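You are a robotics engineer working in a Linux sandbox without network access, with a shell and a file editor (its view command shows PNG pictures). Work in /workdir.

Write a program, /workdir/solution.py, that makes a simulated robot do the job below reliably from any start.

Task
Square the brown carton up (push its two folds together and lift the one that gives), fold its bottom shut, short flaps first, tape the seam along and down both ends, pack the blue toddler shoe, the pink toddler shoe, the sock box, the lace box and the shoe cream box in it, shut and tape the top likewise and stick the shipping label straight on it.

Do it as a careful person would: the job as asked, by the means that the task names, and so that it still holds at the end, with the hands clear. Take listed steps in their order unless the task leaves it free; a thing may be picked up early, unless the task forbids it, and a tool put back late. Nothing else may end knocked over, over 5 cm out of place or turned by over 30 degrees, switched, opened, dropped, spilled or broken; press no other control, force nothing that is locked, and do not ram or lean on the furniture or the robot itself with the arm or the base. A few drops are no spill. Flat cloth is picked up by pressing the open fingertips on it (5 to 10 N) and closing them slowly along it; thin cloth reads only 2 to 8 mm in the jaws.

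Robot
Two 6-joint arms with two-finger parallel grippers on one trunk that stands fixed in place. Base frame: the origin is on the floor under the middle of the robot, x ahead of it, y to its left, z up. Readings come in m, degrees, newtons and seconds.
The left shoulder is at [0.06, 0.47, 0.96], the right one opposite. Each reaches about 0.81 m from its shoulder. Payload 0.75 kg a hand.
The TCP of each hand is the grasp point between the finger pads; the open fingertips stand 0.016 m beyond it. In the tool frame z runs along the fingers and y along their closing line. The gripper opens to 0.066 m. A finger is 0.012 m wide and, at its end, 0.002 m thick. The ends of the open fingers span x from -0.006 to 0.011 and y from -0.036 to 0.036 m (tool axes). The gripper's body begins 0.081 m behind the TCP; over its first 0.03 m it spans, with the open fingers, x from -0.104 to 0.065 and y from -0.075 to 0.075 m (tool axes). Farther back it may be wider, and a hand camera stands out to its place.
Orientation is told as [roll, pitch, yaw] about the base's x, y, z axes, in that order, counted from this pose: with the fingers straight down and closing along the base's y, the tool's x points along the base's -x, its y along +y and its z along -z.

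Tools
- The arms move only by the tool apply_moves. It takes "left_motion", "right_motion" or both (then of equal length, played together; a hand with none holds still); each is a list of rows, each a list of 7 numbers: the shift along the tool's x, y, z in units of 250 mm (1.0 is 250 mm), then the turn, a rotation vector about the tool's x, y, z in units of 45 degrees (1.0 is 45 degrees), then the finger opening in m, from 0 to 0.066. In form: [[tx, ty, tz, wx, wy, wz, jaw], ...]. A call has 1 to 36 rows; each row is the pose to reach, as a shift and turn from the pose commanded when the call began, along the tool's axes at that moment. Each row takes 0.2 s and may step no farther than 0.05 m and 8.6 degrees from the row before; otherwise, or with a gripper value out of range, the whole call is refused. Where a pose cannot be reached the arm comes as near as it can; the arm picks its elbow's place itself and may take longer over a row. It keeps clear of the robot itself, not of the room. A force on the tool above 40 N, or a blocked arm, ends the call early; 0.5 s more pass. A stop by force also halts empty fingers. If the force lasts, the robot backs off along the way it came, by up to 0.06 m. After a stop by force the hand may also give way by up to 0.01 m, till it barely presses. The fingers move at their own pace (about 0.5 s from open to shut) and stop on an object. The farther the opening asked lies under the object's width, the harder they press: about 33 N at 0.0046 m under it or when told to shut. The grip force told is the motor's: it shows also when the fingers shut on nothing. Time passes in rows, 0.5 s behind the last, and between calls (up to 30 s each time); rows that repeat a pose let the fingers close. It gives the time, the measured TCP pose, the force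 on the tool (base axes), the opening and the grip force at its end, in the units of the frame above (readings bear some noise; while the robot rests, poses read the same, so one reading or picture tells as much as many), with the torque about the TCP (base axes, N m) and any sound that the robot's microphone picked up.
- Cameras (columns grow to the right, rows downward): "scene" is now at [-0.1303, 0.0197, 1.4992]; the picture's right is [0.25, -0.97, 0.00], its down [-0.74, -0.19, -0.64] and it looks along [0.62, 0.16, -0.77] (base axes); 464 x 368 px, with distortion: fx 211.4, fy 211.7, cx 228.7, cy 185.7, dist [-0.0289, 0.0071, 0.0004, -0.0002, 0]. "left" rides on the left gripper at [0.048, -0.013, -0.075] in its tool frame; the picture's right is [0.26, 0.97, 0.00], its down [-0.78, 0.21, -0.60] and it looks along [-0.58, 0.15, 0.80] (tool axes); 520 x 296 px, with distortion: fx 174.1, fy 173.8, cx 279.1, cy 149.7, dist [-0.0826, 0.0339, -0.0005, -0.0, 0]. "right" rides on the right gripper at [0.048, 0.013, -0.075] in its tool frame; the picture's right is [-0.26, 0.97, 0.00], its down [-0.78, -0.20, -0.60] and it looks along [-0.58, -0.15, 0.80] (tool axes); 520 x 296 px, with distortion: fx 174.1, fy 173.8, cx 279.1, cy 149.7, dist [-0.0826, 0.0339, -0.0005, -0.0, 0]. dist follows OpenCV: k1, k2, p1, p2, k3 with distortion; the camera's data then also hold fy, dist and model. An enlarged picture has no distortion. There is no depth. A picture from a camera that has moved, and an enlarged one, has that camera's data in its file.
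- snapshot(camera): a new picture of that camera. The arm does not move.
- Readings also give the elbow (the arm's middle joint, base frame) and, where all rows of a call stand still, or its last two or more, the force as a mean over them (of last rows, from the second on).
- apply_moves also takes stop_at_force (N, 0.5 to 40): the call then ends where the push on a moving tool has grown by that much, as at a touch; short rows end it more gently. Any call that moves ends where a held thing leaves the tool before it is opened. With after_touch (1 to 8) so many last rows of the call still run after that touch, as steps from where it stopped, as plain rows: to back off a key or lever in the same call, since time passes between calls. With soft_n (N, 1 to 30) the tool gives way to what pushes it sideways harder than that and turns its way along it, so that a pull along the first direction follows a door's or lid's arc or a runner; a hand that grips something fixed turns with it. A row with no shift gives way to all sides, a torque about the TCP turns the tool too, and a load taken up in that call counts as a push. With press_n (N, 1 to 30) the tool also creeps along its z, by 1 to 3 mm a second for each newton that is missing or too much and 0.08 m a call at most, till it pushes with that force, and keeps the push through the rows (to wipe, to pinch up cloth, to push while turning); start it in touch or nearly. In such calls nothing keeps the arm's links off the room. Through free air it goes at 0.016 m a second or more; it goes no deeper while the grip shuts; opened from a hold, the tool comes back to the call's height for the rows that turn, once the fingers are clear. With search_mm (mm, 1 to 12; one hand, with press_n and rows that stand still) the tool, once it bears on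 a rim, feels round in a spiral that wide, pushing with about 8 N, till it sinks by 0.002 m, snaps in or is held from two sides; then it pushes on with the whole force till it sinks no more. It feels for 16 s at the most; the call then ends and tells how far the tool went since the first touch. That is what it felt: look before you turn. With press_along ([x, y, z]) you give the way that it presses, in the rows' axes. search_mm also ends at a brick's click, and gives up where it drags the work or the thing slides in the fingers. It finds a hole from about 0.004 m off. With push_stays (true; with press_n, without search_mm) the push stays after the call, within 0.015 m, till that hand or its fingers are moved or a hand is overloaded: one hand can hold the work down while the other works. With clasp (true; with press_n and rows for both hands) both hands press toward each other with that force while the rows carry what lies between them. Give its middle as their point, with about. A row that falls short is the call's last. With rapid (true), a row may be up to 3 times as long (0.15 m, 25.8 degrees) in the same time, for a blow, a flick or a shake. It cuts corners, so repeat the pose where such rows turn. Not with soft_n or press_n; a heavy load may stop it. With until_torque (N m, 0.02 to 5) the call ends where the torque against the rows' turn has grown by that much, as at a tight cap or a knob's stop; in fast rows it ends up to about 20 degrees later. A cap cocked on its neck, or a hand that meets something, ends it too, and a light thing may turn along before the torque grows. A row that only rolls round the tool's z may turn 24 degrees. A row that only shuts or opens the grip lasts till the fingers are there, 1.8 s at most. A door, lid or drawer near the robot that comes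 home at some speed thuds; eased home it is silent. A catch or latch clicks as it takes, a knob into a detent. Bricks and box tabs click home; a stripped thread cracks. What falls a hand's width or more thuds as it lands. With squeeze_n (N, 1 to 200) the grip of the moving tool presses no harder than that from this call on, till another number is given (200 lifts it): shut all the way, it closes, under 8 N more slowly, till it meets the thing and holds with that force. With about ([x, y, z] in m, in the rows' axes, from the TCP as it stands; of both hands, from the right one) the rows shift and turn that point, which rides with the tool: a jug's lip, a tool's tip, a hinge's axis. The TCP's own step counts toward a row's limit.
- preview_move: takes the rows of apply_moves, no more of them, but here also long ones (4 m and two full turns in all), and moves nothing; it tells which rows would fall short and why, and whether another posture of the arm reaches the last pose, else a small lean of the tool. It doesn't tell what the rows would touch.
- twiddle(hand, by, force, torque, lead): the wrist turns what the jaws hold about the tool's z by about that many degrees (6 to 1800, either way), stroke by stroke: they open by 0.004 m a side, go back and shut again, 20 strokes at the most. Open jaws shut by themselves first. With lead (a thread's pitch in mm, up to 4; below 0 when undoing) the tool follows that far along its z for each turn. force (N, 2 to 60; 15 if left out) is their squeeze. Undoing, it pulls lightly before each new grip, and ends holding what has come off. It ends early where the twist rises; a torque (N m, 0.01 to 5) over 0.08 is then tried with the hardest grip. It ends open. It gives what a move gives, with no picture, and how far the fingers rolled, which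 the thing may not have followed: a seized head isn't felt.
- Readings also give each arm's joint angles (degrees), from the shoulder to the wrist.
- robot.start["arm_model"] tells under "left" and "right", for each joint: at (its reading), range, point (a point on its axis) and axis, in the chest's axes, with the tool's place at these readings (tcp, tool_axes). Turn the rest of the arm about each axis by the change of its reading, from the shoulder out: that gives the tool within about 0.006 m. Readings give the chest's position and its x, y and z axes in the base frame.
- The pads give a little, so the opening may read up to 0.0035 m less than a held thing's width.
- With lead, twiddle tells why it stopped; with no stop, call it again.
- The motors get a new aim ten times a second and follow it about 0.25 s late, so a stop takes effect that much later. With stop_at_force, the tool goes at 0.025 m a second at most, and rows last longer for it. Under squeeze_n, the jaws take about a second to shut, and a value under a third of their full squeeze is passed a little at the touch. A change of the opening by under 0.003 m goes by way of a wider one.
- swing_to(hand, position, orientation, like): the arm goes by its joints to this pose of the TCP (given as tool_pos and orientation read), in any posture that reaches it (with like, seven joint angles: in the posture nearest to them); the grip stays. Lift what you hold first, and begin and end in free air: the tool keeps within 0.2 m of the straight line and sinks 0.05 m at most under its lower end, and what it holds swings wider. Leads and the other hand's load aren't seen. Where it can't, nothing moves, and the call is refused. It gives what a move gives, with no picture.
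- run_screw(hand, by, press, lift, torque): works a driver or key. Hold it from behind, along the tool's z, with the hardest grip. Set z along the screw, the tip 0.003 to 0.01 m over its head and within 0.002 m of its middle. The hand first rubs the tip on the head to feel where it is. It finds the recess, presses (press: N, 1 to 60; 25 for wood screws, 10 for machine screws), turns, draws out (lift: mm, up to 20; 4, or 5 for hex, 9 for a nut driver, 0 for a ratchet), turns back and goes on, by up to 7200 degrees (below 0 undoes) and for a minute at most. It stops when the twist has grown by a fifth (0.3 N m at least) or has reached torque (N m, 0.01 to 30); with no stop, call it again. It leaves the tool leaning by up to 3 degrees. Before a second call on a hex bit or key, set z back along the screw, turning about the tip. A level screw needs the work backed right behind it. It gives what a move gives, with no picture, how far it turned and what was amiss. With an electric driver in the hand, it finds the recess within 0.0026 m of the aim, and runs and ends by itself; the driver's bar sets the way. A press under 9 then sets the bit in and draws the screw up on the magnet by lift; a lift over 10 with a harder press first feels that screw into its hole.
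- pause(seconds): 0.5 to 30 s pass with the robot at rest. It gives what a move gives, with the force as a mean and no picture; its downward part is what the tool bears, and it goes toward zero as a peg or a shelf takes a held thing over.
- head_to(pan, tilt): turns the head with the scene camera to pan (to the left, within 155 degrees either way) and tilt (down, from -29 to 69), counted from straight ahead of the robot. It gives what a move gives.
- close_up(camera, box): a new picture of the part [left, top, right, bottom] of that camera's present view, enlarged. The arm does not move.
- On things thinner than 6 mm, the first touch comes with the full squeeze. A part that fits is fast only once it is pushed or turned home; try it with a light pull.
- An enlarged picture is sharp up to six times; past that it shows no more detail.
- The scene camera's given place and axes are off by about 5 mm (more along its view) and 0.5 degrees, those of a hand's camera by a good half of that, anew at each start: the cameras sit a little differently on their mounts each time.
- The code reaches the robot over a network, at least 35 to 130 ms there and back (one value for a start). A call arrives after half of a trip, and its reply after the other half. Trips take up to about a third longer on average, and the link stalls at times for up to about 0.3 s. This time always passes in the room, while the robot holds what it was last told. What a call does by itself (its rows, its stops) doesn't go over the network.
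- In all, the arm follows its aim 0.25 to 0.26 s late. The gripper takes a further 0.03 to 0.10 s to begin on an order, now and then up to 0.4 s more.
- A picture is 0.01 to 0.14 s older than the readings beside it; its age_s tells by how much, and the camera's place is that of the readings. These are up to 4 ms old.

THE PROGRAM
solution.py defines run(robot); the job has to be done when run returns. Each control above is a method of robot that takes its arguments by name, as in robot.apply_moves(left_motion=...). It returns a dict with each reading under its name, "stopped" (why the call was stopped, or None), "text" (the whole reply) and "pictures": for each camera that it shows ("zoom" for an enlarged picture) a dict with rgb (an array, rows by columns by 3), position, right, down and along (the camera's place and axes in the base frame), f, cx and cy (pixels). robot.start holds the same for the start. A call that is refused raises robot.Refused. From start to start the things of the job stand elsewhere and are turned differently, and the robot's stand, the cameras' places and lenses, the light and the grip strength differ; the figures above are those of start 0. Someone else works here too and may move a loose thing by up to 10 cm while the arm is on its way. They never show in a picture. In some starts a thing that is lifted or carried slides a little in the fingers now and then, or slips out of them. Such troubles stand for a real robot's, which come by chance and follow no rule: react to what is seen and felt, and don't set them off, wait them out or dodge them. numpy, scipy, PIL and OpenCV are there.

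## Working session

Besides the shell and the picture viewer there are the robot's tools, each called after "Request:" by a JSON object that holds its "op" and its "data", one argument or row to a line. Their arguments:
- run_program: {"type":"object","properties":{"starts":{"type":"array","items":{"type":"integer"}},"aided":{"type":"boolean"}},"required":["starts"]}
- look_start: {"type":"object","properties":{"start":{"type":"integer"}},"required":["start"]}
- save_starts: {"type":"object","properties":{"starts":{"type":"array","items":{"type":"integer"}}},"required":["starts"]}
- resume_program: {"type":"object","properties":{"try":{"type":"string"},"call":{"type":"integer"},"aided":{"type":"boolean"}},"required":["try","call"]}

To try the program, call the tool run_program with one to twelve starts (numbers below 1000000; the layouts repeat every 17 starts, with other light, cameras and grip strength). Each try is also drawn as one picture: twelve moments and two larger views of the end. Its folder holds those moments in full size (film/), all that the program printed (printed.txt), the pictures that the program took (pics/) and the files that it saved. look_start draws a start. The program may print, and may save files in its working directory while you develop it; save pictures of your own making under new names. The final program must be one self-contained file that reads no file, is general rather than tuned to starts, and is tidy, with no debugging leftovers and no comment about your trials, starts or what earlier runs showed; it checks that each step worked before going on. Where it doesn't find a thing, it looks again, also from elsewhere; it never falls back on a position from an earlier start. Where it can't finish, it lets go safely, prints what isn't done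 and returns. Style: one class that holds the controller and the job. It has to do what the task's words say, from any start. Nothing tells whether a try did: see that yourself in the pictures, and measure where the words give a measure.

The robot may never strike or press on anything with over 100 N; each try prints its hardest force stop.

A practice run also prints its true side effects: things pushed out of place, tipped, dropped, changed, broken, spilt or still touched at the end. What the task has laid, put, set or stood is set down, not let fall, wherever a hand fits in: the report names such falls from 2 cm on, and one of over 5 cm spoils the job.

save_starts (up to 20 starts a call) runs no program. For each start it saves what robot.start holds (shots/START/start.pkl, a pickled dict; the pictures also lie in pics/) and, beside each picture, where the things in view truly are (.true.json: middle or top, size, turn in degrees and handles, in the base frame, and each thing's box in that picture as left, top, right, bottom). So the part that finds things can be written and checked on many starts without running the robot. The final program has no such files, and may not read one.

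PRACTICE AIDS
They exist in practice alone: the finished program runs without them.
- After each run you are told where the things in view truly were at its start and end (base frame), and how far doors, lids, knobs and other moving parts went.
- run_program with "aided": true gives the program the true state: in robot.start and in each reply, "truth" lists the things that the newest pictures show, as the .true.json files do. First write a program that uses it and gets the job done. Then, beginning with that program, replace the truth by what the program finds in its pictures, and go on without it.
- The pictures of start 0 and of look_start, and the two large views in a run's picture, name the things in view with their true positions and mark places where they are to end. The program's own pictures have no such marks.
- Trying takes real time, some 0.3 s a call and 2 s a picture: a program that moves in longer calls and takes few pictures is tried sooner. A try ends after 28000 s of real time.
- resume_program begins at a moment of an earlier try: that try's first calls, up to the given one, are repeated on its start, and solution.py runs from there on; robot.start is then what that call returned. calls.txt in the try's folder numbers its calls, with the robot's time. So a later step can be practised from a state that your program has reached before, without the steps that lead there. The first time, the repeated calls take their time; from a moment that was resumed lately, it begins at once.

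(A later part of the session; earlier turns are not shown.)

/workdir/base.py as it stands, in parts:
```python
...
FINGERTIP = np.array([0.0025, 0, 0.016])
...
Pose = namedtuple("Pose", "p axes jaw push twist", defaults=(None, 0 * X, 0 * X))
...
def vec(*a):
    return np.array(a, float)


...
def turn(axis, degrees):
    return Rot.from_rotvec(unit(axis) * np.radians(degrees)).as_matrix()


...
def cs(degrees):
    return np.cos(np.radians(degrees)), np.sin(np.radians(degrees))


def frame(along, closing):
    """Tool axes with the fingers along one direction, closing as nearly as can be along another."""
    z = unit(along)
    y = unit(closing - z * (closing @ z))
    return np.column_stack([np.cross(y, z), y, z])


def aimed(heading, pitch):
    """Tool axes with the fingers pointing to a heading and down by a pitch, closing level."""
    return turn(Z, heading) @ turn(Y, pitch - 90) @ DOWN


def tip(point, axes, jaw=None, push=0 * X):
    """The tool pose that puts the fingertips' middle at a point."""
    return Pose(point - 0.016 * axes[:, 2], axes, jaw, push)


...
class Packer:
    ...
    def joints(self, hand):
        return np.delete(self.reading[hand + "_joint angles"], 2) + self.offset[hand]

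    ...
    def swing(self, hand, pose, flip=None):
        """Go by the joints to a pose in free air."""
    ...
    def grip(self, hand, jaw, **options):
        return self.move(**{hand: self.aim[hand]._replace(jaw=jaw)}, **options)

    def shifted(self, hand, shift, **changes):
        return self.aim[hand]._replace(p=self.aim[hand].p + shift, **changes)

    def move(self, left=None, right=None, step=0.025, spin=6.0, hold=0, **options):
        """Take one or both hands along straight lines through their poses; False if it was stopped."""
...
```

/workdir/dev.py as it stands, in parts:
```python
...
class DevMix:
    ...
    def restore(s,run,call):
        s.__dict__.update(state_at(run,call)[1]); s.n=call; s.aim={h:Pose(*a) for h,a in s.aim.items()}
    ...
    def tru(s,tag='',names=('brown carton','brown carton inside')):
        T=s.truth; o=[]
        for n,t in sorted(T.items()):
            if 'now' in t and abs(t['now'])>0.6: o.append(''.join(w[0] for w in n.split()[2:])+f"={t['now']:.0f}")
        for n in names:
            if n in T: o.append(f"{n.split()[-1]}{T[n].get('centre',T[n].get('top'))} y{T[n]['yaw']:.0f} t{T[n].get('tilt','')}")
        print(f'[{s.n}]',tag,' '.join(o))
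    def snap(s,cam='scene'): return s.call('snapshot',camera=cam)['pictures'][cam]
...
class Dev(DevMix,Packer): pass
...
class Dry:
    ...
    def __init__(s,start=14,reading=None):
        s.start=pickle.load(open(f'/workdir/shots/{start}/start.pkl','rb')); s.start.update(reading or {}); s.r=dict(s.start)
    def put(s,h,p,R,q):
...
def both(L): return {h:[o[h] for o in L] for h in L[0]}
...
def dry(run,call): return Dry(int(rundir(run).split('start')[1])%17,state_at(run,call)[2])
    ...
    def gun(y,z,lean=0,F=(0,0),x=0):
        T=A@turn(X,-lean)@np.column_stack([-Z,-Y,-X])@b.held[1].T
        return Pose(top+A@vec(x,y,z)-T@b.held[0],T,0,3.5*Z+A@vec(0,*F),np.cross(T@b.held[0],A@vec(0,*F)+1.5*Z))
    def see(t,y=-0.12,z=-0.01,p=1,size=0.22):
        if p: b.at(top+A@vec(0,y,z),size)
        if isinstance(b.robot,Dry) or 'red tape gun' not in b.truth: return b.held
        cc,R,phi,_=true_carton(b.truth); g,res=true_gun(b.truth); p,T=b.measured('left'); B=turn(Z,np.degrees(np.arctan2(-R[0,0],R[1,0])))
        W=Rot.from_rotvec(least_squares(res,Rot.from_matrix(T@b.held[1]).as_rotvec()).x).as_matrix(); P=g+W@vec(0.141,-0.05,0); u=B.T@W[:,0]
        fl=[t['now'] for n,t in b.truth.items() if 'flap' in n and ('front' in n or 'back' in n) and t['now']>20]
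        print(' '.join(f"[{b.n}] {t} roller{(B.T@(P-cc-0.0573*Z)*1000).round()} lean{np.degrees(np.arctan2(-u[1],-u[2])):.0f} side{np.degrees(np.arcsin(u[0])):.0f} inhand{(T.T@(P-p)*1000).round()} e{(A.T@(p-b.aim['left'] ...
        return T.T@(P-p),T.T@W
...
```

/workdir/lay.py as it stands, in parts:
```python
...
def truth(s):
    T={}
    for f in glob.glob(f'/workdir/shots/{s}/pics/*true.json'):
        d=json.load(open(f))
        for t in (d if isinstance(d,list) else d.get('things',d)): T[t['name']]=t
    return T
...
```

View /workdir/pics/a.png

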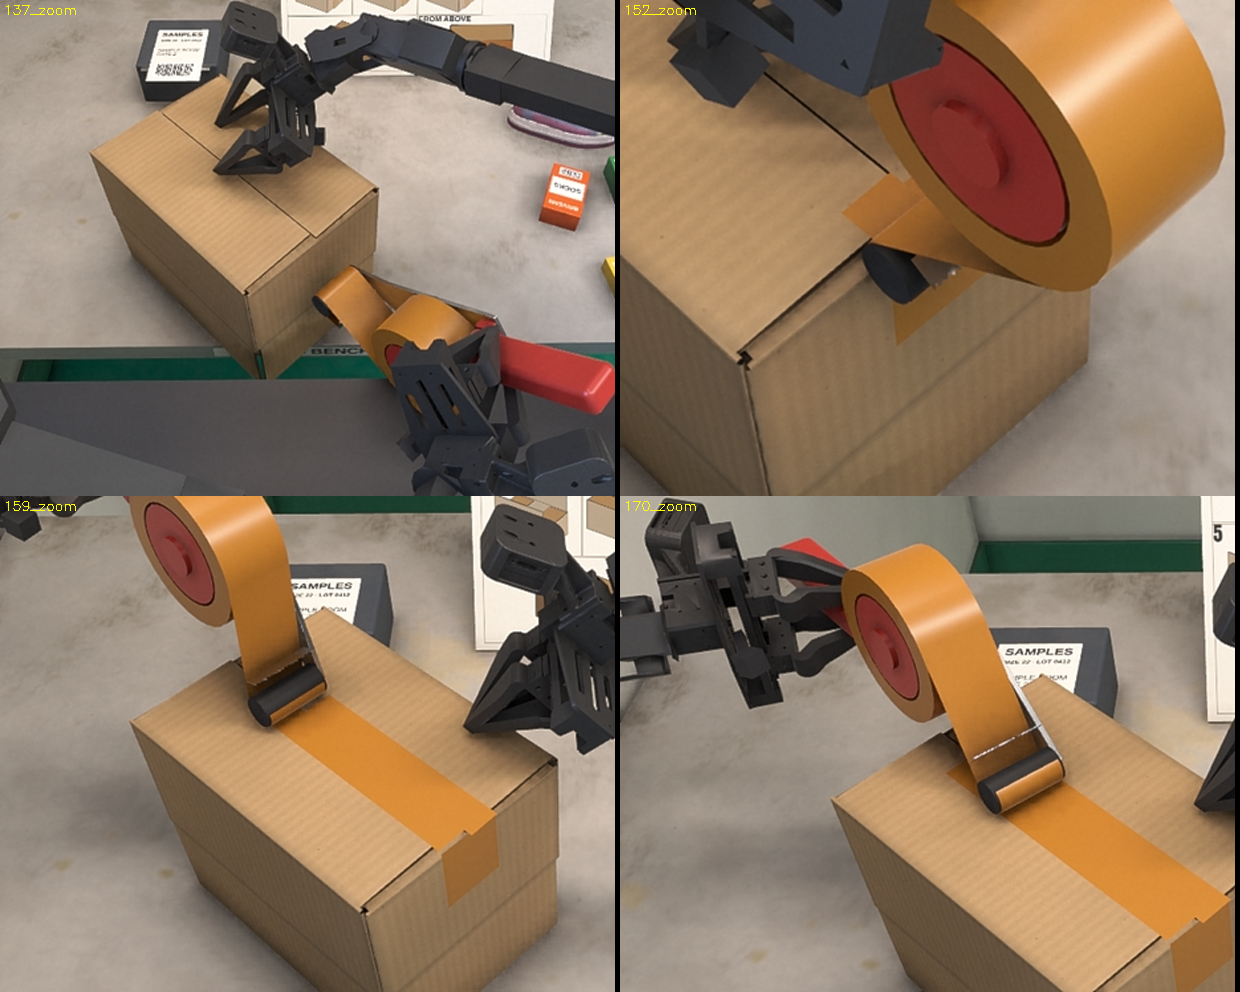

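```bash
cd /workdir && cp solution.py exp52.py && cat > solution.py <<'EOF'
import sys
sys.path.insert(0,'/workdir')
from dev import *
AT=52,113
def run(robot):
    b=Dev(robot); b.restore(*AT)
    c,A=b.see('',0); top=c+0.0573*Z; gun,see=b.gunkit(c,A)
    b.move(left=[gun(-0.141,0.005,-48,F=(3,0)),gun(-0.138,0.02,-40,F=(1,0)),gun(-0.105,0.024,-15)],step=0.004,spin=4); see('edge')
    b.move(left=[gun(-0.105,0.0125,-10,F=(0,-5)),gun(-0.08,0.0125,0,F=(1,-6))],step=0.005); see('top',p=0)
    b.move(right=[b.shifted('right',0.02*Z,push=0*Z),tip(top+A@vec(0.06,0.0,0.02),aimed(95,40),0)]); b.move(right=tip(top+A@vec(0.065,0.0,0),aimed(95,40),0,-15*Z))
    for y,l in ((0,20),(0.12,55)):
        b.move(left=gun(y,0.012,l,F=(1,-6)),step=0.006); see('top',p=0)
    b.move(left=[gun(0.13,0.016,60),gun(0.143,0.016,65),gun(0.146,0.005,72)],step=0.004,spin=4); see('hop',y=0.15,size=0.35); print(b.joints('left').round())
    z=0
    for F in (3,5,6,6):
        b.move(left=gun(0.141,z,72,F=(-F,0)),step=0.005); z-=0.013
        b.move(left=gun(0.141,z,72,F=(-F,0)),step=0.005); see(F,p=z<-0.05,y=0.2,size=0.45)
    for l in (62,52,42,32,22):
        b.move(left=gun(0.141,z,l,F=(-4,0)),step=0.005); see(l,p=0)
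if __name__=='__main__': run(dry(*AT))
EOF
python3 solution.py 2>&1 | tail -2
```

```text
[113]  c[0.364 0.117 0.881] yaw-44 ax[-0.  0. -1.] bbf=90 bw=92 fbf=90 lbf=90 lw=88 rbf=90 rw=88
[ -5.  28.  92.  92.  70. -43.]
```

Request:
{"op": "resume_program", "data": {
  "try": "052_start14",
  "call": 113,
  "aided": true
}}

```text
start 14: the program crashed; ended at 195 s after 8 calls; force stops 0; side effects: pk carton back bottom is still touched; pk gun is still touched; picture: runs/053_start14/film.png
truly, at the start (base frame, m): blue toddler shoe middle [0.444, -0.457, 0.781], turned 1.0 degrees; brown carton inside top [0.405, 0.13, 0.828], turned -90.0 degrees; pink toddler shoe middle [0.594, -0.331, 0.781], turned -108.0 degrees; sock box middle [0.459, -0.301, 0.756], turned 68.0 degrees; lace box middle [0.327, -0.352, 0.752], turned -81.0 degrees; shoe cream box middle [0.485, -0.392, 0.757], turned -89.0 degrees; shipping label middle [0.685, 0.235, 0.815], turned -90.0 degrees; brown carton back bottom flap middle [0.356, -0.04, 0.752], turned to 0.0 degrees (shut 90.0, open 0.0); brown carton front bottom flap middle [0.356, 0.13, 0.742], turned to 0.0 degrees (shut 90.0, open 0.0); brown carton right wall middle [0.455, -0.08, 0.745], turned to 2.0 degrees (shut 90.0, open 0.0); brown carton right bottom flap middle [0.36, -0.08, 0.745], turned to -0.0 degrees (shut 90.0, open 0.0); brown carton left bottom flap middle [0.36, 0.17, 0.749], turned to 0.0 degrees (shut 90.0, open 0.0); brown carton back wall middle [0.455, -0.04, 0.752], turned to 178.0 degrees (shut 90.0, open 0.0); brown carton left wall middle [0.455, 0.17, 0.749], turned to 2.0 degrees (shut 90.0, open 0.0); brown carton back top flap middle [0.554, -0.04, 0.752],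 turned to 0.0 degrees (shut 90.0, open 0.0); brown carton front top flap middle [0.554, 0.13, 0.742], turned to 0.0 degrees (shut 90.0, open 0.0)
truly, at the end (base frame, m): brown carton middle [0.313, 0.136, 0.881], turned -122.0 degrees; blue toddler shoe middle [0.444, -0.457, 0.781], turned 1.0 degrees; brown carton inside top [0.386, 0.089, 0.931], turned -122.0 degrees; pink toddler shoe middle [0.594, -0.331, 0.781], turned -108.0 degrees; sock box middle [0.459, -0.301, 0.756], turned 68.0 degrees; lace box middle [0.327, -0.352, 0.752], turned -81.0 degrees; shoe cream box middle [0.485, -0.392, 0.757], turned -89.0 degrees; shipping label middle [0.685, 0.235, 0.815], turned -90.0 degrees; brown carton back bottom flap middle [0.419, 0.06, 0.941], turned to 84.7 degrees (shut 90.0, open 0.0); brown carton back wall middle [0.456, 0.037, 0.881], turned to 92.3 degrees (shut 90.0, open 0.0); brown carton right bottom flap middle [0.34, 0.015, 0.933], turned to 89.6 degrees (shut 90.0, open 0.0); brown carton left bottom flap middle [0.428, 0.158, 0.933], turned to 89.7 degrees (shut 90.0, open 0.0); brown carton front bottom flap middle [0.342, 0.117, 0.963], turned to 52.7 degrees (shut 90.0, open 0.0); brown carton right wall middle [0.316, -0.021, 0.881], turned to 87.7 degrees (shut 90.0, open 0.0); brown carton back top flap middle [0.455, 0.037, 0.783], turned to 1.2 degrees (shut 90.0, open 0.0); brown carton right top flap middle [0.316, -0.021, 0.787], turned to -0.0 degrees (shut 90.0, open 0.0)
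truly, parts that move: brown carton back bottom flap turns from 90 (shut) to 0 (open) degrees: 0 at the start, 0 to 90.3 on the way, 84.7 at the end; brown carton front bottom flap turns from 90 (shut) to 0 (open) degrees: 0 at the start, 0 to 89.8 on the way, 52.7 at the end; brown carton right wall turns from 90 (shut) to 0 (open) degrees: 2 at the start, 2 to 87.8 on the way, 87.7 at the end; brown carton right bottom flap turns from 90 (shut) to 0 (open) degrees: -0 at the start, -0 to 90 on the way, 89.6 at the end; brown carton left bottom flap turns from 90 (shut) to 0 (open) degrees: 0 at the start, 0 to 89.7 on the way, 89.7 at the end; brown carton back wall turns from 90 (shut) to 0 (open) degrees: 178 at the start, 92.2 to 178 on the way, 92.3 at the end; brown carton left wall turns from 90 (shut) to 0 (open) degrees: 2 at the start, 2 to 2 on the way, 2 at the end; brown carton back top flap turns from 90 (shut) to 0 (open) degrees: 0 at the start, 0 to 1.2 on the way, 1.2 at the end
[113] l[0.32 0.046 1.115] e[178 161 97] F[ 0 -1 -3] w0.0 r[0.389 0.113 0.96 ] e[10 -6 11] F[-1 0 2] w0.0659
[113]  c[0.364 0.117 0.881] yaw-44 ax[-0.  0. -1.] bbf=90 bw=92 fbf=90 lbf=90 lw=88 rbf=90 rw=88
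Traceback (most recent call last):
  File "solution.py", line 12, in run
    b.move(left=gun(y,0.012,l,F=(1,-6)),step=0.006); see('top',p=0)
    ~~~~~~^^^^^^^^^^^^^^^^^^^^^^^^^^^^^^^^^^^^^^^^^
  File "/workdir/base.py", line 219, in move
    orders = {h: self.orders(h, rows[h][1:] + rows[h][-1:] * hold) for h in ways}
                 ~~~~~~~~~~~^^^^^^^^^^^^^^^^^^^^^^^^^^^^^^^^^^^^^^
  File "/workdir/base.py", line 239, in orders
    raise RuntimeError(f"the {hand} arm cannot follow its way at {np.round(pose.p, 3)} {np.round(before)} {q}")
RuntimeError: the left arm cannot follow its way at [0.362 0.108 1.145] [  52.  -13.  113.  170.  -12. -151.] [  50.409  -13.5    112.725  177.213  -12.038 -158.435]
```

```bash
cd /workdir && python3 mont.py - 3 520 -3:
```

```text
/workdir/runs/053_start14 3 (416, 1560, 3)
```

View /workdir/pics/a.png

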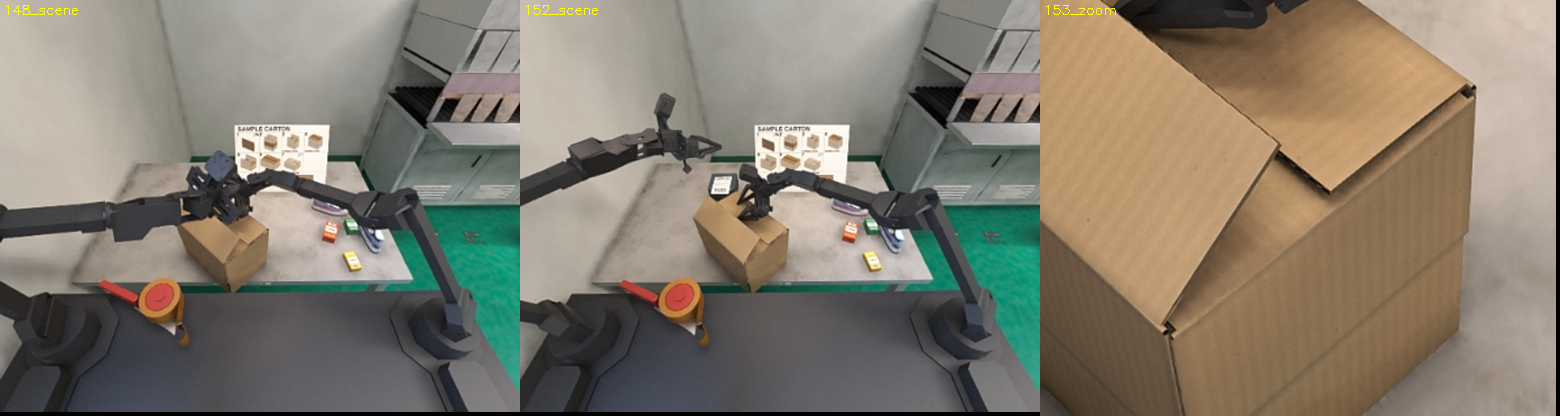

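```bash
cd /workdir && python3 - <<'EOF'
a=open('exp52.py').read(); b=open('solution.py').read()
a=a[:a.index("    b.move(left=[gun(-0.141,0.0,-45")].replace("gun(0,0.03,0),gun(-0.16,0.03,-20)","gun(0.05,0.035,0,x=-0.12),gun(-0.1,0.035,-10,x=-0.1),gun(-0.16,0.035,-20)").replace("(3,5,7,7)","(4,5,5,5)").replace("    L=-50\n","    L=-50; b.move(right=b.shifted('right',0,push=-15*Z))\n")
open('solution.py','w').write(a+b[b.index("    c,A=b.see"):])
EOF
python3 solution.py 2>&1 | tail -4
```

```text
[102.  44.  60. -74.  77.  47.]
[114] l[ 0.166 -0.107 1.057] e[23 6 24] F[-3 1 3] w0.0 r[0.379 0.118 0.95 ] e[ 0 -2 0] F[ 2 1 12] w0.066
[114]  c[0.357 0.112 0.881] yaw-44 ax[ 0.  0. -1.] bbf=90 bw=92 fbf=90 lbf=90 rbf=90 rw=88
[ -8.  28.  86.  87.  78. -39.]
```

Request:
{"op": "resume_program", "data": {
  "try": "051_start14",
  "call": 96,
  "aided": true
}}

```text
start 14: the program ran to its end; ended at 238 s after 44 calls; force stops 0; side effects: pk carton back bottom is still touched; pk gun is still touched; picture: runs/054_start14/film.png
truly, at the start (base frame, m): blue toddler shoe middle [0.444, -0.457, 0.781], turned 1.0 degrees; brown carton inside top [0.405, 0.13, 0.828], turned -90.0 degrees; pink toddler shoe middle [0.594, -0.331, 0.781], turned -108.0 degrees; sock box middle [0.459, -0.301, 0.756], turned 68.0 degrees; lace box middle [0.327, -0.352, 0.752], turned -81.0 degrees; shoe cream box middle [0.485, -0.392, 0.757], turned -89.0 degrees; shipping label middle [0.685, 0.235, 0.815], turned -90.0 degrees; brown carton back bottom flap middle [0.356, -0.04, 0.752], turned to 0.0 degrees (shut 90.0, open 0.0); brown carton front bottom flap middle [0.356, 0.13, 0.742], turned to 0.0 degrees (shut 90.0, open 0.0); brown carton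 right wall middle [0.455, -0.08, 0.745], turned to 2.0 degrees (shut 90.0, open 0.0); brown carton right bottom flap middle [0.36, -0.08, 0.745], turned to -0.0 degrees (shut 90.0, open 0.0); brown carton left bottom flap middle [0.36, 0.17, 0.749], turned to 0.0 degrees (shut 90.0, open 0.0); brown carton back wall middle [0.455, -0.04, 0.752], turned to 178.0 degrees (shut 90.0, open 0.0); brown carton left wall middle [0.455, 0.17, 0.749], turned to 2.0 degrees (shut 90.0, open 0.0); brown carton back top flap middle [0.554, -0.04, 0.752], turned to 0.0 degrees (shut 90.0, open 0.0); brown carton front top flap middle [0.554, 0.13, 0.742], turned to 0.0 degrees (shut 90.0, open 0.0)
truly, at the end (base frame, m): brown carton middle [0.298, 0.173, 0.881], turned -134.0 degrees; blue toddler shoe middle [0.444, -0.457, 0.781], turned 1.0 degrees; brown carton inside top [0.36, 0.113, 0.931], turned -134.0 degrees; pink toddler shoe middle [0.594, -0.331, 0.781], turned -108.0 degrees; sock box middle [0.459, -0.301, 0.756], turned 68.0 degrees; lace box middle [0.327, -0.352, 0.752], turned -81.0 degrees; shoe cream box middle [0.485, -0.392, 0.757], turned -89.0 degrees; shipping label middle [0.685, 0.235, 0.815], turned -90.0 degrees; brown carton back bottom flap middle [0.387, 0.078, 0.937], turned to 90.3 degrees (shut 90.0, open 0.0); brown carton back wall middle [0.418, 0.048, 0.881], turned to 92.2 degrees (shut 90.0, open 0.0); red tape gun middle [0.469, 0.221, 1.042], turned -138.0 degrees; brown carton right bottom flap middle [0.301, 0.049, 0.933], turned to 90.0 degrees (shut 90.0, open 0.0); brown carton left bottom flap middle [0.415, 0.172, 0.933], turned to 90.0 degrees (shut 90.0, open 0.0); brown carton front bottom flap middle [0.329, 0.143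, 0.937], turned to 90.1 degrees (shut 90.0, open 0.0); brown carton right wall middle [0.27, 0.019, 0.881], turned to 87.8 degrees (shut 90.0, open 0.0); brown carton left wall middle [0.446, 0.201, 0.881], turned to 87.8 degrees (shut 90.0, open 0.0)
truly, parts that move: brown carton back bottom flap turns from 90 (shut) to 0 (open) degrees: 0 at the start, 0 to 90.3 on the way, 90.3 at the end; brown carton front bottom flap turns from 90 (shut) to 0 (open) degrees: 0 at the start, 0 to 90.1 on the way, 90.1 at the end; brown carton right wall turns from 90 (shut) to 0 (open) degrees: 2 at the start, 2 to 87.8 on the way, 87.8 at the end; brown carton right bottom flap turns from 90 (shut) to 0 (open) degrees: -0 at the start, -0 to 90 on the way, 90 at the end; brown carton left bottom flap turns from 90 (shut) to 0 (open) degrees: 0 at the start, 0 to 90 on the way, 90 at the end; brown carton back wall turns from 90 (shut) to 0 (open) degrees: 178 at the start, 92.2 to 178 on the way, 92.2 at the end; brown carton left wall turns from 90 (shut) to 0 (open) degrees: 2 at the start, 2 to 87.8 on the way, 87.8 at the end; brown carton back top flap turns from 90 (shut) to 0 (open) degrees: 0 at the start, 0 to 0 on the way, 0 at the end
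 3 0 -10] F[-1 -4 -8] M[-0.7 -0.1 -0.1] w0.0221 box[ 1 0 -0] [90.3, 89.7]
[114] 5 roller[ -2 -142 -20] lean-49 side-1 inhand[164 38 102] e[ 2 1 -10] F[-1 -5 -7] M[-0.7 -0.1 -0.1] w0.0221 box[ 1 0 -0] [90.3, 89.7]
[114] l[ 0.145 -0.116 1.019] e[ 2 -1 -10] F[-4 -3 -8] w0.0221 r[0.378 0.119 0.956] e[-1 0 7] F[ 1 2 13] w0.0659
[114]  c[0.358 0.111 0.881] yaw-44 ax[ 0.  0. -1.] bbf=90 bw=92 fbf=90 lbf=90 rbf=90 rw=88
!! 115 heard rip
[117] edge roller[ -5 -109 20] lean-14 side-2 inhand[163 43 98] e[ 2 -1 -5] F[ 5 -5 -2] M[ 0 -0 0] w0.0218 box[-0 -0 0] [90.3, 89.7]
!! 118 heard rip
[118] top roller[ -1 -89 12] lean1 side-1 inhand[159 43 100] e[-0 -7 -4] F[ 3 -6 3] M[-0.1 -0 -0 ] w0.0218 box[-0 -0 0] [90.3, 90.1]
!! 119 heard rip
!! 121 heard rip, rip, rip, rip
[121] top roller[ 3 8 13] lean20 side-0 inhand[156 44 104] e[-1 3 -3] F[ 2 -1 1] M[0 0.1 0 ] w0.0218 box[1 0 0] [90.3, 90.1]
!! 122 heard rip, rip, rip, rip, rip
[123] top roller[ -1 138 3] lean54 side-1 inhand[155 45 101] e[-3 7 -9] F[-3 -2 -4] M[ 0.2 -0.1 0.1] w0.0216 box[1 0 0] [90.3, 90.1]
[125] hop roller[ -1 152 5] lean73 side-2 inhand[154 44 99] e[ 0 -2 -3] F[-5 -5 -4] M[ 0.5 0 -0 ] w0.0218 box[ 1 0 -0] [90.3, 90.1]
[ -7.  30.  83.  83.  80. -34.]
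!! 126 heard rip
[127] 3 roller[ 1 141 -10] lean73 side-2 inhand[154 43 99] e[ 4 -7 -2] F[ 0 2 -1] M[0.4 0 0 ] w0.0218 box[ 1 -0 -0] [90.3, 90.1]
!! 129 heard rip
[129] 5 roller[ -0 141 -25] lean73 side-2 inhand[154 45 98] e[ 4 -8 -3] F[-0 4 -2] M[ 0.5 0.1 -0.2] w0.0218 box[ 1 -0 -0] [90.3, 90.1]
[131] 6 roller[ -2 141 -40] lean72 side-3 inhand[155 47 97] e[ 4 -8 -3] F[ 0 6 -2] M[ 0.6 -0 -0.2] w0.0218 box[ 1 -0 -0] [90.3, 90.1]
!! 133 heard rip
[134] 6 roller[ -1 141 -52] lean72 side-2 inhand[154 47 98] e[ 4 -8 -3] F[ 1 6 -2] M[ 0.6 0 -0.2] w0.0218 box[ 1 -0 -0] [90.3, 90.1]
[135] 62 roller[ -4 141 -55] lean63 side-3 inhand[155 49 96] e[ 4 -7 -8] F[ 4 7 -6] M[ 0.3 -0.1 -0 ] w0.0218 box[ 1 -0 -0] [90.3, 90.1]
[136] 52 roller[ -4 142 -54] lean53 side-3 inhand[156 50 97] e[ 2 -6 -7] F[ 5 8 -5] M[ 0.5 -0 -0.1] w0.0218 box[ 1 -0 -0] [90.3, 90.1]
[137] 42 roller[ -4 140 -54] lean43 side-3 inhand[157 49 98] e[ 3 -6 -6] F[ 4 7 -5] M[ 0.5 -0.2 -0.1] w0.0221 box[ 1 -0 -0] [90.3, 90.1]
!! 138 heard snap
[138] 32 roller[ -2 145 -52] lean32 side-2 inhand[156 52 98] e[ 1 -3 -3] F[ 6 6 -3] M[ 0.6 -0.1 -0.1] w0.0221 box[ 1 -0 -0] [90.3, 90.1]
[139] 22 roller[ 0 151 -46] lean22 side-2 inhand[157 53 99] e[1 2 3] F[ 4 7 -1] M[ 0.6 -0 -0.1] w0.0221 box[ 1 -0 -0] [90.3, 90.1]
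```

```bash
cd /workdir && head -12 runs/054*/printed.txt | cut -c1-120; python3 mont.py - 3 520 -3:
```

```text
[96] l[0.449 0.393 0.764] e[-1 3 -2] F[-3 0 3] w0.0227 r[0.379 0.119 0.956] e[0 0 7] F[ 1 1 11] w0.0659
[96]  c[0.357 0.112 0.881] yaw-44 ax[ 0.  0. -1.] bbf=90 bw=92 fbf=90 lbf=90 rbf=90 rw=88
[98] tilt roller[0.535 0.369 0.763] u[ 0.52 0.1 -0.85] w[0.84 0.14 0.53] inhand[168. 44. 95.] [-50. 7. 169.] fit0
[99] lift roller[0.534 0.372 0.837] u[ 0.5 0.11 -0.86] w[0.84 0.18 0.52] inhand[169. 43. 95.] [-51. 4. 170.] fit1
[   8.   18.   82.   10.  104. -155.]
[100] up roller[-70 219 33] lean8 side2 inhand[158 47 101] e[ 0 2 -2] F[ 3 4 -2] M[ 0.1 -0 -0.1] w0.0218 box[0 0 0] [90.
[102] over roller[ -3 -164 -28] lean-36 side1 inhand[162 45 102] e[ 2 -0 -3] F[-4 7 -6] M[-0.2 -0 0 ] w0.0218 box[ 1 -0 
[105] pre roller[ -2 -159 -59] lean-50 side-1 inhand[162 46 102] e[-0 -0 -4] F[-4 8 -5] M[-0.3 -0 -0 ] w0.0218 box[ 1 -0
[101.  48.  56. -70.  80.  48.]
[106] touch roller[ -2 -141 -64] lean-50 side-1 inhand[162 45 102] e[ 0 -1 -10] F[ 5 -9 -6] M[-0.2 0.1 0.1] w0.0218 box[
!! 108 heard rip
[108] 4 roller[ -2 -142 -53] lean-50 side-1 inhand[162 41 102] e[ 1 0 -10] F[ 1 -5 -8] M[-0.7 -0.1 -0.1] w0.0218 box[ 1 
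/workdir/runs/054_start14 3 (416, 1560, 3)
```

View /workdir/pics/a.png

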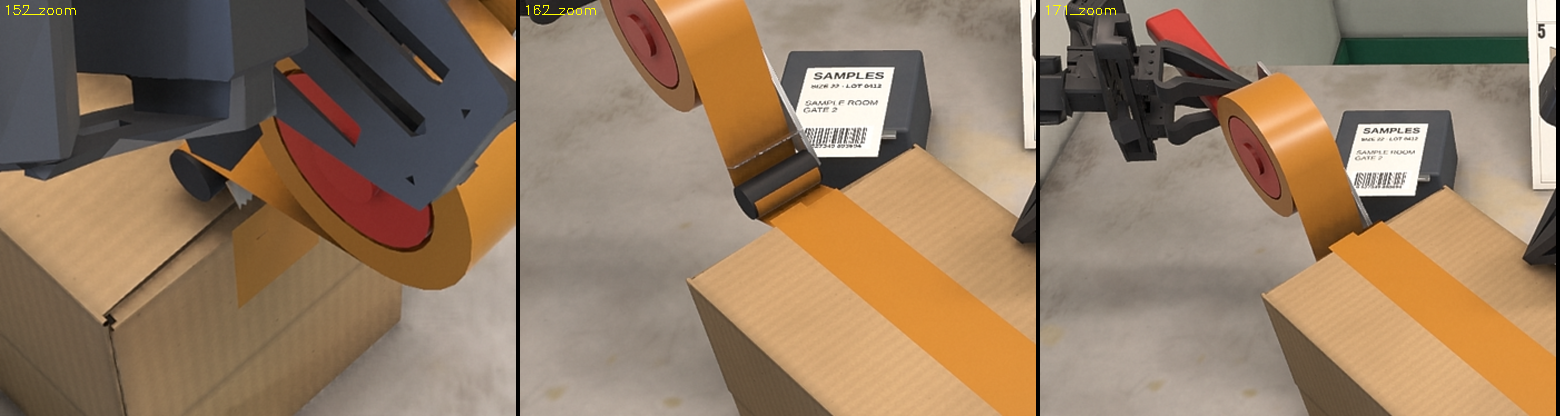

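```bash
cd /workdir && cp solution.py exp54.py && cat > solution.py <<'EOF'
import sys
sys.path.insert(0,'/workdir')
from dev import *
AT=54,139
def clasp(c,A,roll,gap=0,F=0):
    n=A[:,1]; y=turn(n,roll)@-A[:,0]; z=A@aimed(90,35)[:,2]; z=z-y*(y@z)
    R=frame(z,y); L=A@aimed(-70,30)
    return dict(right=Pose(c-(0.1285+gap+0.007*abs(R[:,0]@n))*n-R@FINGERTIP,R,0.066,F*n),left=Pose(c+(0.132+gap)*n-L@FINGERTIP,L,0,-F*n))
def run(robot):
    b=Dev(robot); b.restore(*AT)
    c,A=b.see('',0); top=c+0.0573*Z; gun,see=b.gunkit(c,A)
    b.move(left=[gun(0.18,-0.04,22),gun(0.2,0.03,10,x=-0.08)]); b.held=see('off',p=0)
    G=turn(Z,10); GRIP=vec(-0.054,-0.018,-0.003); H=vec(0.474,0.409,0.769)+G@GRIP; W=3.5*Z
    def up(a,dz=0,w=0.7):
        R=G@turn(Y,a); T=R@b.held[1].T
        return Pose(H+Z*(0.205*cs(a)[1]+0.026*(cs(a)[0]-1)+dz)+R@(vec(0.141,-0.05,0)-GRIP)-T@b.held[0],T,0,W*w)
    b.move(left=up(55,0.08,1)); b.move(left=[up(a,0.004) for a in (55,45,30,15)]+[up(0,0,0)],step=0.015); b.tg('down'); b.grip('left',0.054)
    b.move(left=b.shifted('left',0.25*Z),right=b.shifted('right',0.1*Z,push=0*Z)); b.snap(); b.tru('',['red tape gun'])
    S=int(os.environ.get('S',1))
    o=clasp(c+0.1*Z,A,180*S,0.04)
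    b.swing('left',o['left']); b.swing('right',o['right'],flip=True)
    b.move(**clasp(c,A,180*S,0.02)); b.see('pre'); b.snap('left')
    b.move(**clasp(c,A,180*S),step=0.005); b.move(**clasp(c,A,180*S,0,9)); b.see('clasp',0)
    e=vec(0.375,0.12,0.797); u=vec(*e[:2],0.98)
    b.move(**clasp(u,A,180*S,0,9),step=0.015); b.see('up',0)
    for r in (135,90,45,0):
        b.move(**both([clasp(u,A,(r+k)*S,0,9) for k in (30,15,0)])); b.see(r,r%90==0); print(b.joints('right').round())
    b.move(**clasp(e,A,0,0,9),step=0.015); b.see('down')
    b.move(**both([clasp(e,A,0),clasp(e+0.01*Z,A,0,0.02),clasp(e+0.2*Z,A,0,0.05)]),step=0.015); b.see('off')
if __name__=='__main__': run(dry(*AT))
EOF
S=1 python3 solution.py 2>&1 | grep -v "^\[1" | tail -7;S=-1 python3 solution.py 2>&1 | grep -v "^\[1" | tail -7
```

```text
[ 76.  22. 120.  37. -58.  68.]
!! 160 heard snap
[ 65.  10. 119.  -0. -23.  48.]
!! 161 heard snap
[  74.   12.  105.  115.  -25. -100.]
!! 163 heard snap
!! 165 heard snap
    ~~~~~~^^^^^^^^^^^^^^^^^^^^^^^^^^^^^^^^^^^^^^^^^^^^^^^^^^^^^
  File "/workdir/base.py", line 219, in move
    orders = {h: self.orders(h, rows[h][1:] + rows[h][-1:] * hold) for h in ways}
                 ~~~~~~~~~~~^^^^^^^^^^^^^^^^^^^^^^^^^^^^^^^^^^^^^^
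  File "/workdir/base.py", line 239, in orders
    raise RuntimeError(f"the {hand} arm cannot follow its way at {np.round(pose.p, 3)} {np.round(before)} {q}")
RuntimeError: the right arm cannot follow its way at [0.275 0.012 0.985] [ 69.   9. 115.  58.  -8. 155.] [  67.62     8.598  116.504   27.541   -9.385 -171.02 ]
```

```bash
cd /workdir && sed -i 's/def clasp(c,A,roll,gap=0,F=0):/def clasp(c,A,roll,gap=0,F=0,pitch=30):/; s/aimed(90,35)/aimed(90,pitch)/; s/clasp(u,A,180\*S,0,9)/clasp(u,A,180*S,0,9,0)/; s/(r+k)\*S,0,9)/(r+k)*S,0,9,0)/' solution.py && sed -i "s/s.start.update(reading or {});/s.start.update(reading or {}); s.start.pop('heard',0);/" dev.py && python3 solution.py 2>&1 | grep -v "^\[1" | tail -7
```

```text
  swing l [   7   32   74   56   94 -113]
  swing r [ 81   3 121  91 -30 107]
[ 76.  22. 120.  37. -58. 113.]
[ 76.  21. 120.  37. -58.  68.]
[ 76.  21. 120.  38. -58.  23.]
[ 77.  21. 119.  38. -58. -22.]
```

Request:
{"op": "resume_program", "data": {
  "try": "054_start14",
  "call": 139,
  "aided": true
}}

```text
start 14: the program ran to its end; ended at 282 s after 28 calls; force stops 0; side effects: none; picture: runs/055_start14/film.png
truly, at the start (base frame, m): blue toddler shoe middle [0.444, -0.457, 0.781], turned 1.0 degrees; brown carton inside top [0.405, 0.13, 0.828], turned -90.0 degrees; pink toddler shoe middle [0.594, -0.331, 0.781], turned -108.0 degrees; sock box middle [0.459, -0.301, 0.756], turned 68.0 degrees; lace box middle [0.327, -0.352, 0.752], turned -81.0 degrees; shoe cream box middle [0.485, -0.392, 0.757], turned -89.0 degrees; shipping label middle [0.685, 0.235, 0.815], turned -90.0 degrees; brown carton back bottom flap middle [0.356, -0.04, 0.752], turned to 0.0 degrees (shut 90.0, open 0.0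); brown carton front bottom flap middle [0.356, 0.13, 0.742], turned to 0.0 degrees (shut 90.0, open 0.0); brown carton right wall middle [0.455, -0.08, 0.745], turned to 2.0 degrees (shut 90.0, open 0.0); brown carton right bottom flap middle [0.36, -0.08, 0.745], turned to -0.0 degrees (shut 90.0, open 0.0); brown carton left bottom flap middle [0.36, 0.17, 0.749], turned to 0.0 degrees (shut 90.0, open 0.0); brown carton back wall middle [0.455, -0.04, 0.752], turned to 178.0 degrees (shut 90.0, open 0.0); brown carton left wall middle [0.455, 0.17, 0.749], turned to 2.0 degrees (shut 90.0, open 0.0); brown carton back top flap middle [0.554, -0.04, 0.752], turned to 0.0 degrees (shut 90.0, open 0.0); brown carton front top flap middle [0.554, 0.13, 0.742], turned to 0.0 degrees (shut 90.0, open 0.0)
truly, at the end (base frame, m): brown carton middle [0.447, 0.056, 0.797], turned -136.0 degrees; blue toddler shoe middle [0.444, -0.457, 0.781], turned 1.0 degrees; brown carton inside top [0.387, 0.118, 0.748], turned -136.0 degrees; pink toddler shoe middle [0.594, -0.331, 0.781], turned -108.0 degrees; sock box middle [0.459, -0.301, 0.756], turned 68.0 degrees; lace box middle [0.327, -0.352, 0.752], turned -81.0 degrees; shoe cream box middle [0.485, -0.392, 0.757], turned -89.0 degrees; shipping label middle [0.685, 0.235, 0.815], turned -90.0 degrees; brown carton right wall middle [0.293, 0.028, 0.797], turned to 87.8 degrees (shut 90.0, open 0.0); brown carton left wall middle [0.476, 0.204, 0.797], turned to 87.8 degrees (shut 90.0, open 0.0); brown carton right top flap middle [0.293, 0.028, 0.892], turned to -0.0 degrees (shut 90.0, open 0.0); brown carton left top flap middle [0.476, 0.204, 0.892], turned to 0.3 degrees (shut 90.0, open 0.0); brown carton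 right bottom flap middle [0.323, 0.059, 0.746], turned to 89.9 degrees (shut 90.0, open 0.0); brown carton left bottom flap middle [0.446, 0.173, 0.746], turned to 89.9 degrees (shut 90.0, open 0.0); brown carton back bottom flap middle [0.352, 0.145, 0.742], turned to 90.1 degrees (shut 90.0, open 0.0); brown carton back wall middle [0.322, 0.176, 0.797], turned to 92.2 degrees (shut 90.0, open 0.0)
truly, parts that move: brown carton back bottom flap turns from 90 (shut) to 0 (open) degrees: 0 at the start, 0 to 90.3 on the way, 90.1 at the end; brown carton front bottom flap turns from 90 (shut) to 0 (open) degrees: 0 at the start, 0 to 90.1 on the way, 90 at the end; brown carton right wall turns from 90 (shut) to 0 (open) degrees: 2 at the start, 2 to 87.8 on the way, 87.8 at the end; brown carton right bottom flap turns from 90 (shut) to 0 (open) degrees: -0 at the start, -0 to 90 on the way, 89.9 at the end; brown carton left bottom flap turns from 90 (shut) to 0 (open) degrees: 0 at the start, 0 to 90 on the way, 89.9 at the end; brown carton back wall turns from 90 (shut) to 0 (open) degrees: 178 at the start, 92.2 to 178 on the way, 92.2 at the end; brown carton left wall turns from 90 (shut) to 0 (open) degrees: 2 at the start, 2 to 87.8 on the way, 87.8 at the end; brown carton back top flap turns from 90 (shut) to 0 (open) degrees: 0 at the start, -0.2 to 0 on the way, -0.2 at the end
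0 20] w0.0
[139]  c[0.358 0.11  0.881] yaw-44 ax[ 0.  0. -1.] bbf=90 bw=92 fbf=90 lbf=90 lw=88 rbf=90 rw=88
[140] off roller[-77 210 31] lean10 side-1 inhand[157 51 102] e[ 1 2 -2] F[ 5 2 -2] M[ 0.1 -0.1 0 ] w0.0221 box[-0 -0 0] [90.3, 90.1]
[142] down roller[0.628 0.397 0.773] u[ 0.98 0.2 -0.02] w[0.01 0.04 1. ] inhand[169. 45. 102.] [-51. -4. 170.] fit0
[145]  bbf=90 bw=92 fbf=90 rbf=90 rw=88 gun[0.479, 0.416, 0.769] y10 t0
[152] l[0.47 0.23 0.89] e[ 1 -1 -1] F[1 1 1] w0.0 r[ 0.243 -0.011 0.887] e[ 1 -1 0] F[-1 -3 2] w0.0659
[152] pre c[0.358 0.11  0.881] yaw-44 ax[ 0. -0. -1.] bbf=90 fbf=90 lbf=90 lw=88 rbf=90 rw=88
[155] l[0.454 0.215 0.887] e[-2 -2 -5] F[10 7 -1] w0.0 r[0.258 0.005 0.887] e[2 0 0] F[-8 -8 1] w0.0659
[155] clasp c[0.362 0.113 0.882] yaw-43 ax[-0. -0. -1.] bbf=90 fbf=90 lbf=90 lw=88 rbf=90 rw=88
[156] l[0.47 0.223 0.983] e[-2 -3 -7] F[ 5 6 -4] w0.0 r[0.279 0.014 0.974] e[ 5 -2 -4] F[ -7 -10 1] w0.0659
[156] up c[0.38  0.121 0.978] yaw-43 ax[-0.01  0.01 -1.  ] bbf=90 fbf=90 lbf=90 lw=88 rbf=90 rw=88
[157] l[0.472 0.225 0.985] e[ 0 -1 -5] F[ 5 6 -4] w0.0 r[0.282 0.014 0.974] e[ 6 -1 -4] F[-4 -5 -2] w0.0659
[157] 135 c[0.382 0.122 0.974] yaw-43 ax[ 0.52 -0.47 -0.71] bbf=90 fbf=90 lbf=90 lw=88 rbf=90 rw=88
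[ 77.  22. 120.  38. -59. 113.]
[159] l[0.471 0.224 0.986] e[-1 -2 -4] F[ 5 4 -4] w0.0 r[0.281 0.013 0.979] e[ 5 -1 -1] F[-3 0 -2] w0.0659
[159] 90 c[0.381 0.121 0.973] yaw-44 ax[ 0.71 -0.69 -0.13] bbf=90 bw=92 fbf=90 lw=88 rbf=90 rw=88
[ 77.  22. 121.  37. -58.  68.]
[160] l[0.471 0.224 0.986] e[-1 -2 -4] F[ 7 5 -3] w0.0 r[0.28 0.013 0.979] e[ 4 -2 -3] F[-4 -3 -2] w0.0659
[160] 45 c[0.384 0.119 0.969] yaw-45 ax[ 0.61 -0.6   0.52] bbf=90 bw=92 fbf=90 lw=88 rbf=90 rw=88
[ 77.  21. 121.  38. -58.  22.]
[162] l[0.471 0.224 0.986] e[-1 -2 -4] F[ 7 4 -2] w0.0 r[0.277 0.016 0.982] e[ 3 0 -1] F[-4 -6 -3] w0.0659
[162] 0 c[0.383 0.121 0.963] yaw-47 ax[ 0.42 -0.51  0.75] bbf=90 bw=92 fbf=90 lw=88 rbf=90 rw=88
[ 77.  21. 120.  39. -58. -23.]
[164] l[0.471 0.224 0.807] e[-1 -3 -1] F[2 5 2] w0.0 r[0.274 0.018 0.806] e[-1 2 -1] F[-6 -6 3] w0.0659
[164] down c[0.384 0.116 0.798] yaw-46 ax[0.01 0.   1.  ] bbf=90 fbf=90 lbf=90 lw=88 rbf=90 rw=88
!! 165 right hand out of re row 6 (row 6: the arm would meet the robot's body; short by 0.004 m and 0.0 degrees)
[166] l[0.485 0.242 0.815] e[ -22 -20 -193] F[-6 1 2] w0.0 r[0.263 0.004 0.811] e[0 0 0] F[ 1 4 -2] w0.0659
[166] off c[0.384 0.116 0.797] yaw-46 ax[-0.  0.  1.] bbf=90 bw=92 lbf=90 lw=88 rbf=90 rw=88
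```

```bash
cd /workdir && python3 mont.py - 3 520 -6:
```

```text
/workdir/runs/055_start14 6 (832, 1560, 3)
```

View /workdir/pics/a.png

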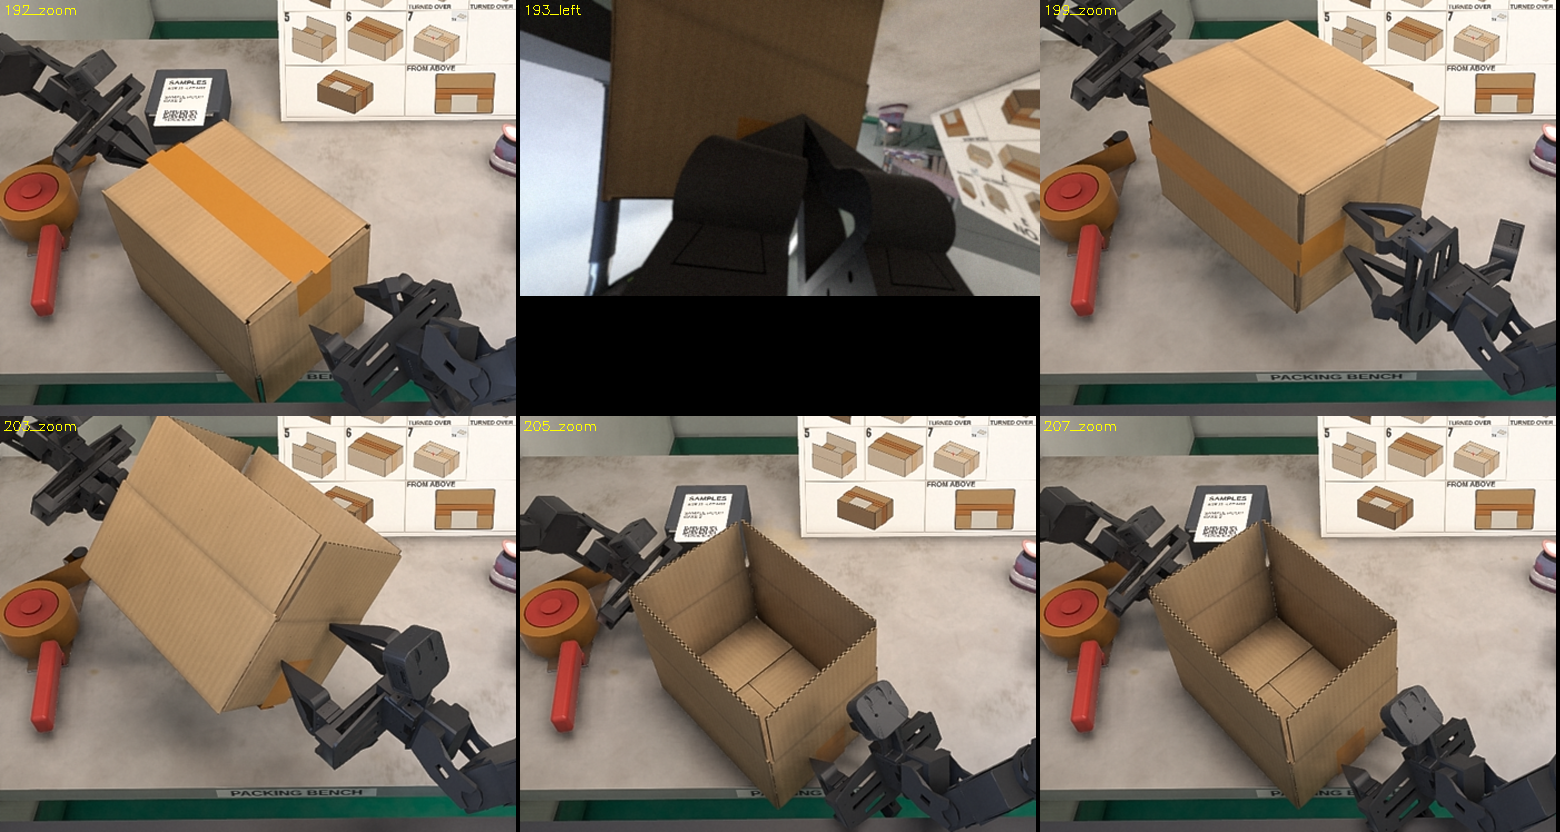

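```bash
cd /workdir && cp solution.py exp55.py
python3 - <<'EOF'
from dev import *; from lay import truth
for s in range(17):
    T=truth(s); o=f'{s:2d}'
    for n in ('blue toddler shoe','pink toddler shoe','sock box','lace box','shoe cream box'):
        if n not in T: o+=' | -'; continue
        t=T[n]; d=vec(*t['centre'][:2])-(0.06,-0.47); a=t['yaw']+(0 if 'shoe'==n[-4:] else 90)-np.degrees(np.arctan2(d[1],d[0]))
        o+=f" | {n[:2]} {np.linalg.norm(d):.2f} {(a+90)%180-90:3.0f}"
    print(o)
print(T['blue toddler shoe'],T['pink toddler shoe'])
EOF
python3 lay.py
```

```text
 0 | bl 0.68 -48 | pi 0.58 -73 | so 0.45 -66 | la 0.55 -80 | sh 0.41 -33
 1 | bl 0.44 -65 | pi 0.29 -29 | so 0.45  50 | la 0.40  28 | sh 0.20  74
 2 | bl 0.52 -36 | pi 0.46 -33 | so 0.38 -60 | la 0.48 -40 | sh 0.34 -71
 3 | bl 0.51 -29 | pi 0.46 -18 | so 0.31  18 | la 0.65 -34 | sh 0.34  37
 4 | bl 0.53 -16 | pi 0.46  89 | so 0.35  17 | la 0.42  67 | sh 0.20  -6
 5 | bl 0.45 -46 | pi 0.44 -20 | so 0.35 -89 | la 0.61 -32 | sh 0.21 -10
 6 | bl 0.51 -58 | pi 0.46   7 | so 0.29 -78 | la 0.42 -73 | sh 0.37 -24
 7 | bl 0.54  33 | pi 0.39  49 | so 0.35 -47 | la 0.47 -28 | sh 0.24  43
 8 | bl 0.28 -40 | pi 0.54  37 | so 0.40 -31 | la 0.47  60 | sh 0.55  -3
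 9 | bl 0.41 -56 | pi 0.48 -48 | so 0.33  17 | la 0.34  44 | sh 0.23  51
10 | bl 0.53 -21 | pi 0.44 -31 | so 0.34  87 | la 0.37 -45 | sh 0.23  50
11 | bl 0.59 -69 | pi 0.51 -39 | so 0.37 -12 | la 0.42 -11 | sh 0.31 -56
12 | bl 0.54 -61 | pi 0.57 -34 | so 0.37 -48 | la 0.46 -69 | sh 0.34 -88
13 | bl 0.52 -30 | pi 0.47 -57 | so 0.30 -50 | la 0.44  60 | sh 0.33  32
14 | bl 0.38  -1 | pi 0.55  57 | so 0.43 -45 | la 0.29 -15 | sh 0.43  -9
15 | bl 0.58 -29 | pi 0.54 -13 | so 0.36   0 | la 0.44 -31 | sh 0.40  45
16 | bl 0.54  -8 | pi 0.44  77 | so 0.32 -77 | la 0.43 -56 | sh 0.28 -45
{'name': 'blue toddler shoe', 'centre': [0.479, -0.134, 0.781], 'size': [0.16, 0.061, 0.083], 'yaw': 31.0, 'tilt': 0, 'foot_top_z': [0.74, 0.823], 'box': [-19, -2, 142, 105]} {'name': 'pink toddler shoe', 'centre': [0.47, -0.314, 0.781], 'size': [0.16, 0.061, 0.083], 'yaw': 98.0, 'tilt': 0, 'foot_top_z': [0.74, 0.823], 'box': [-80, -23, 23, 44]}
```

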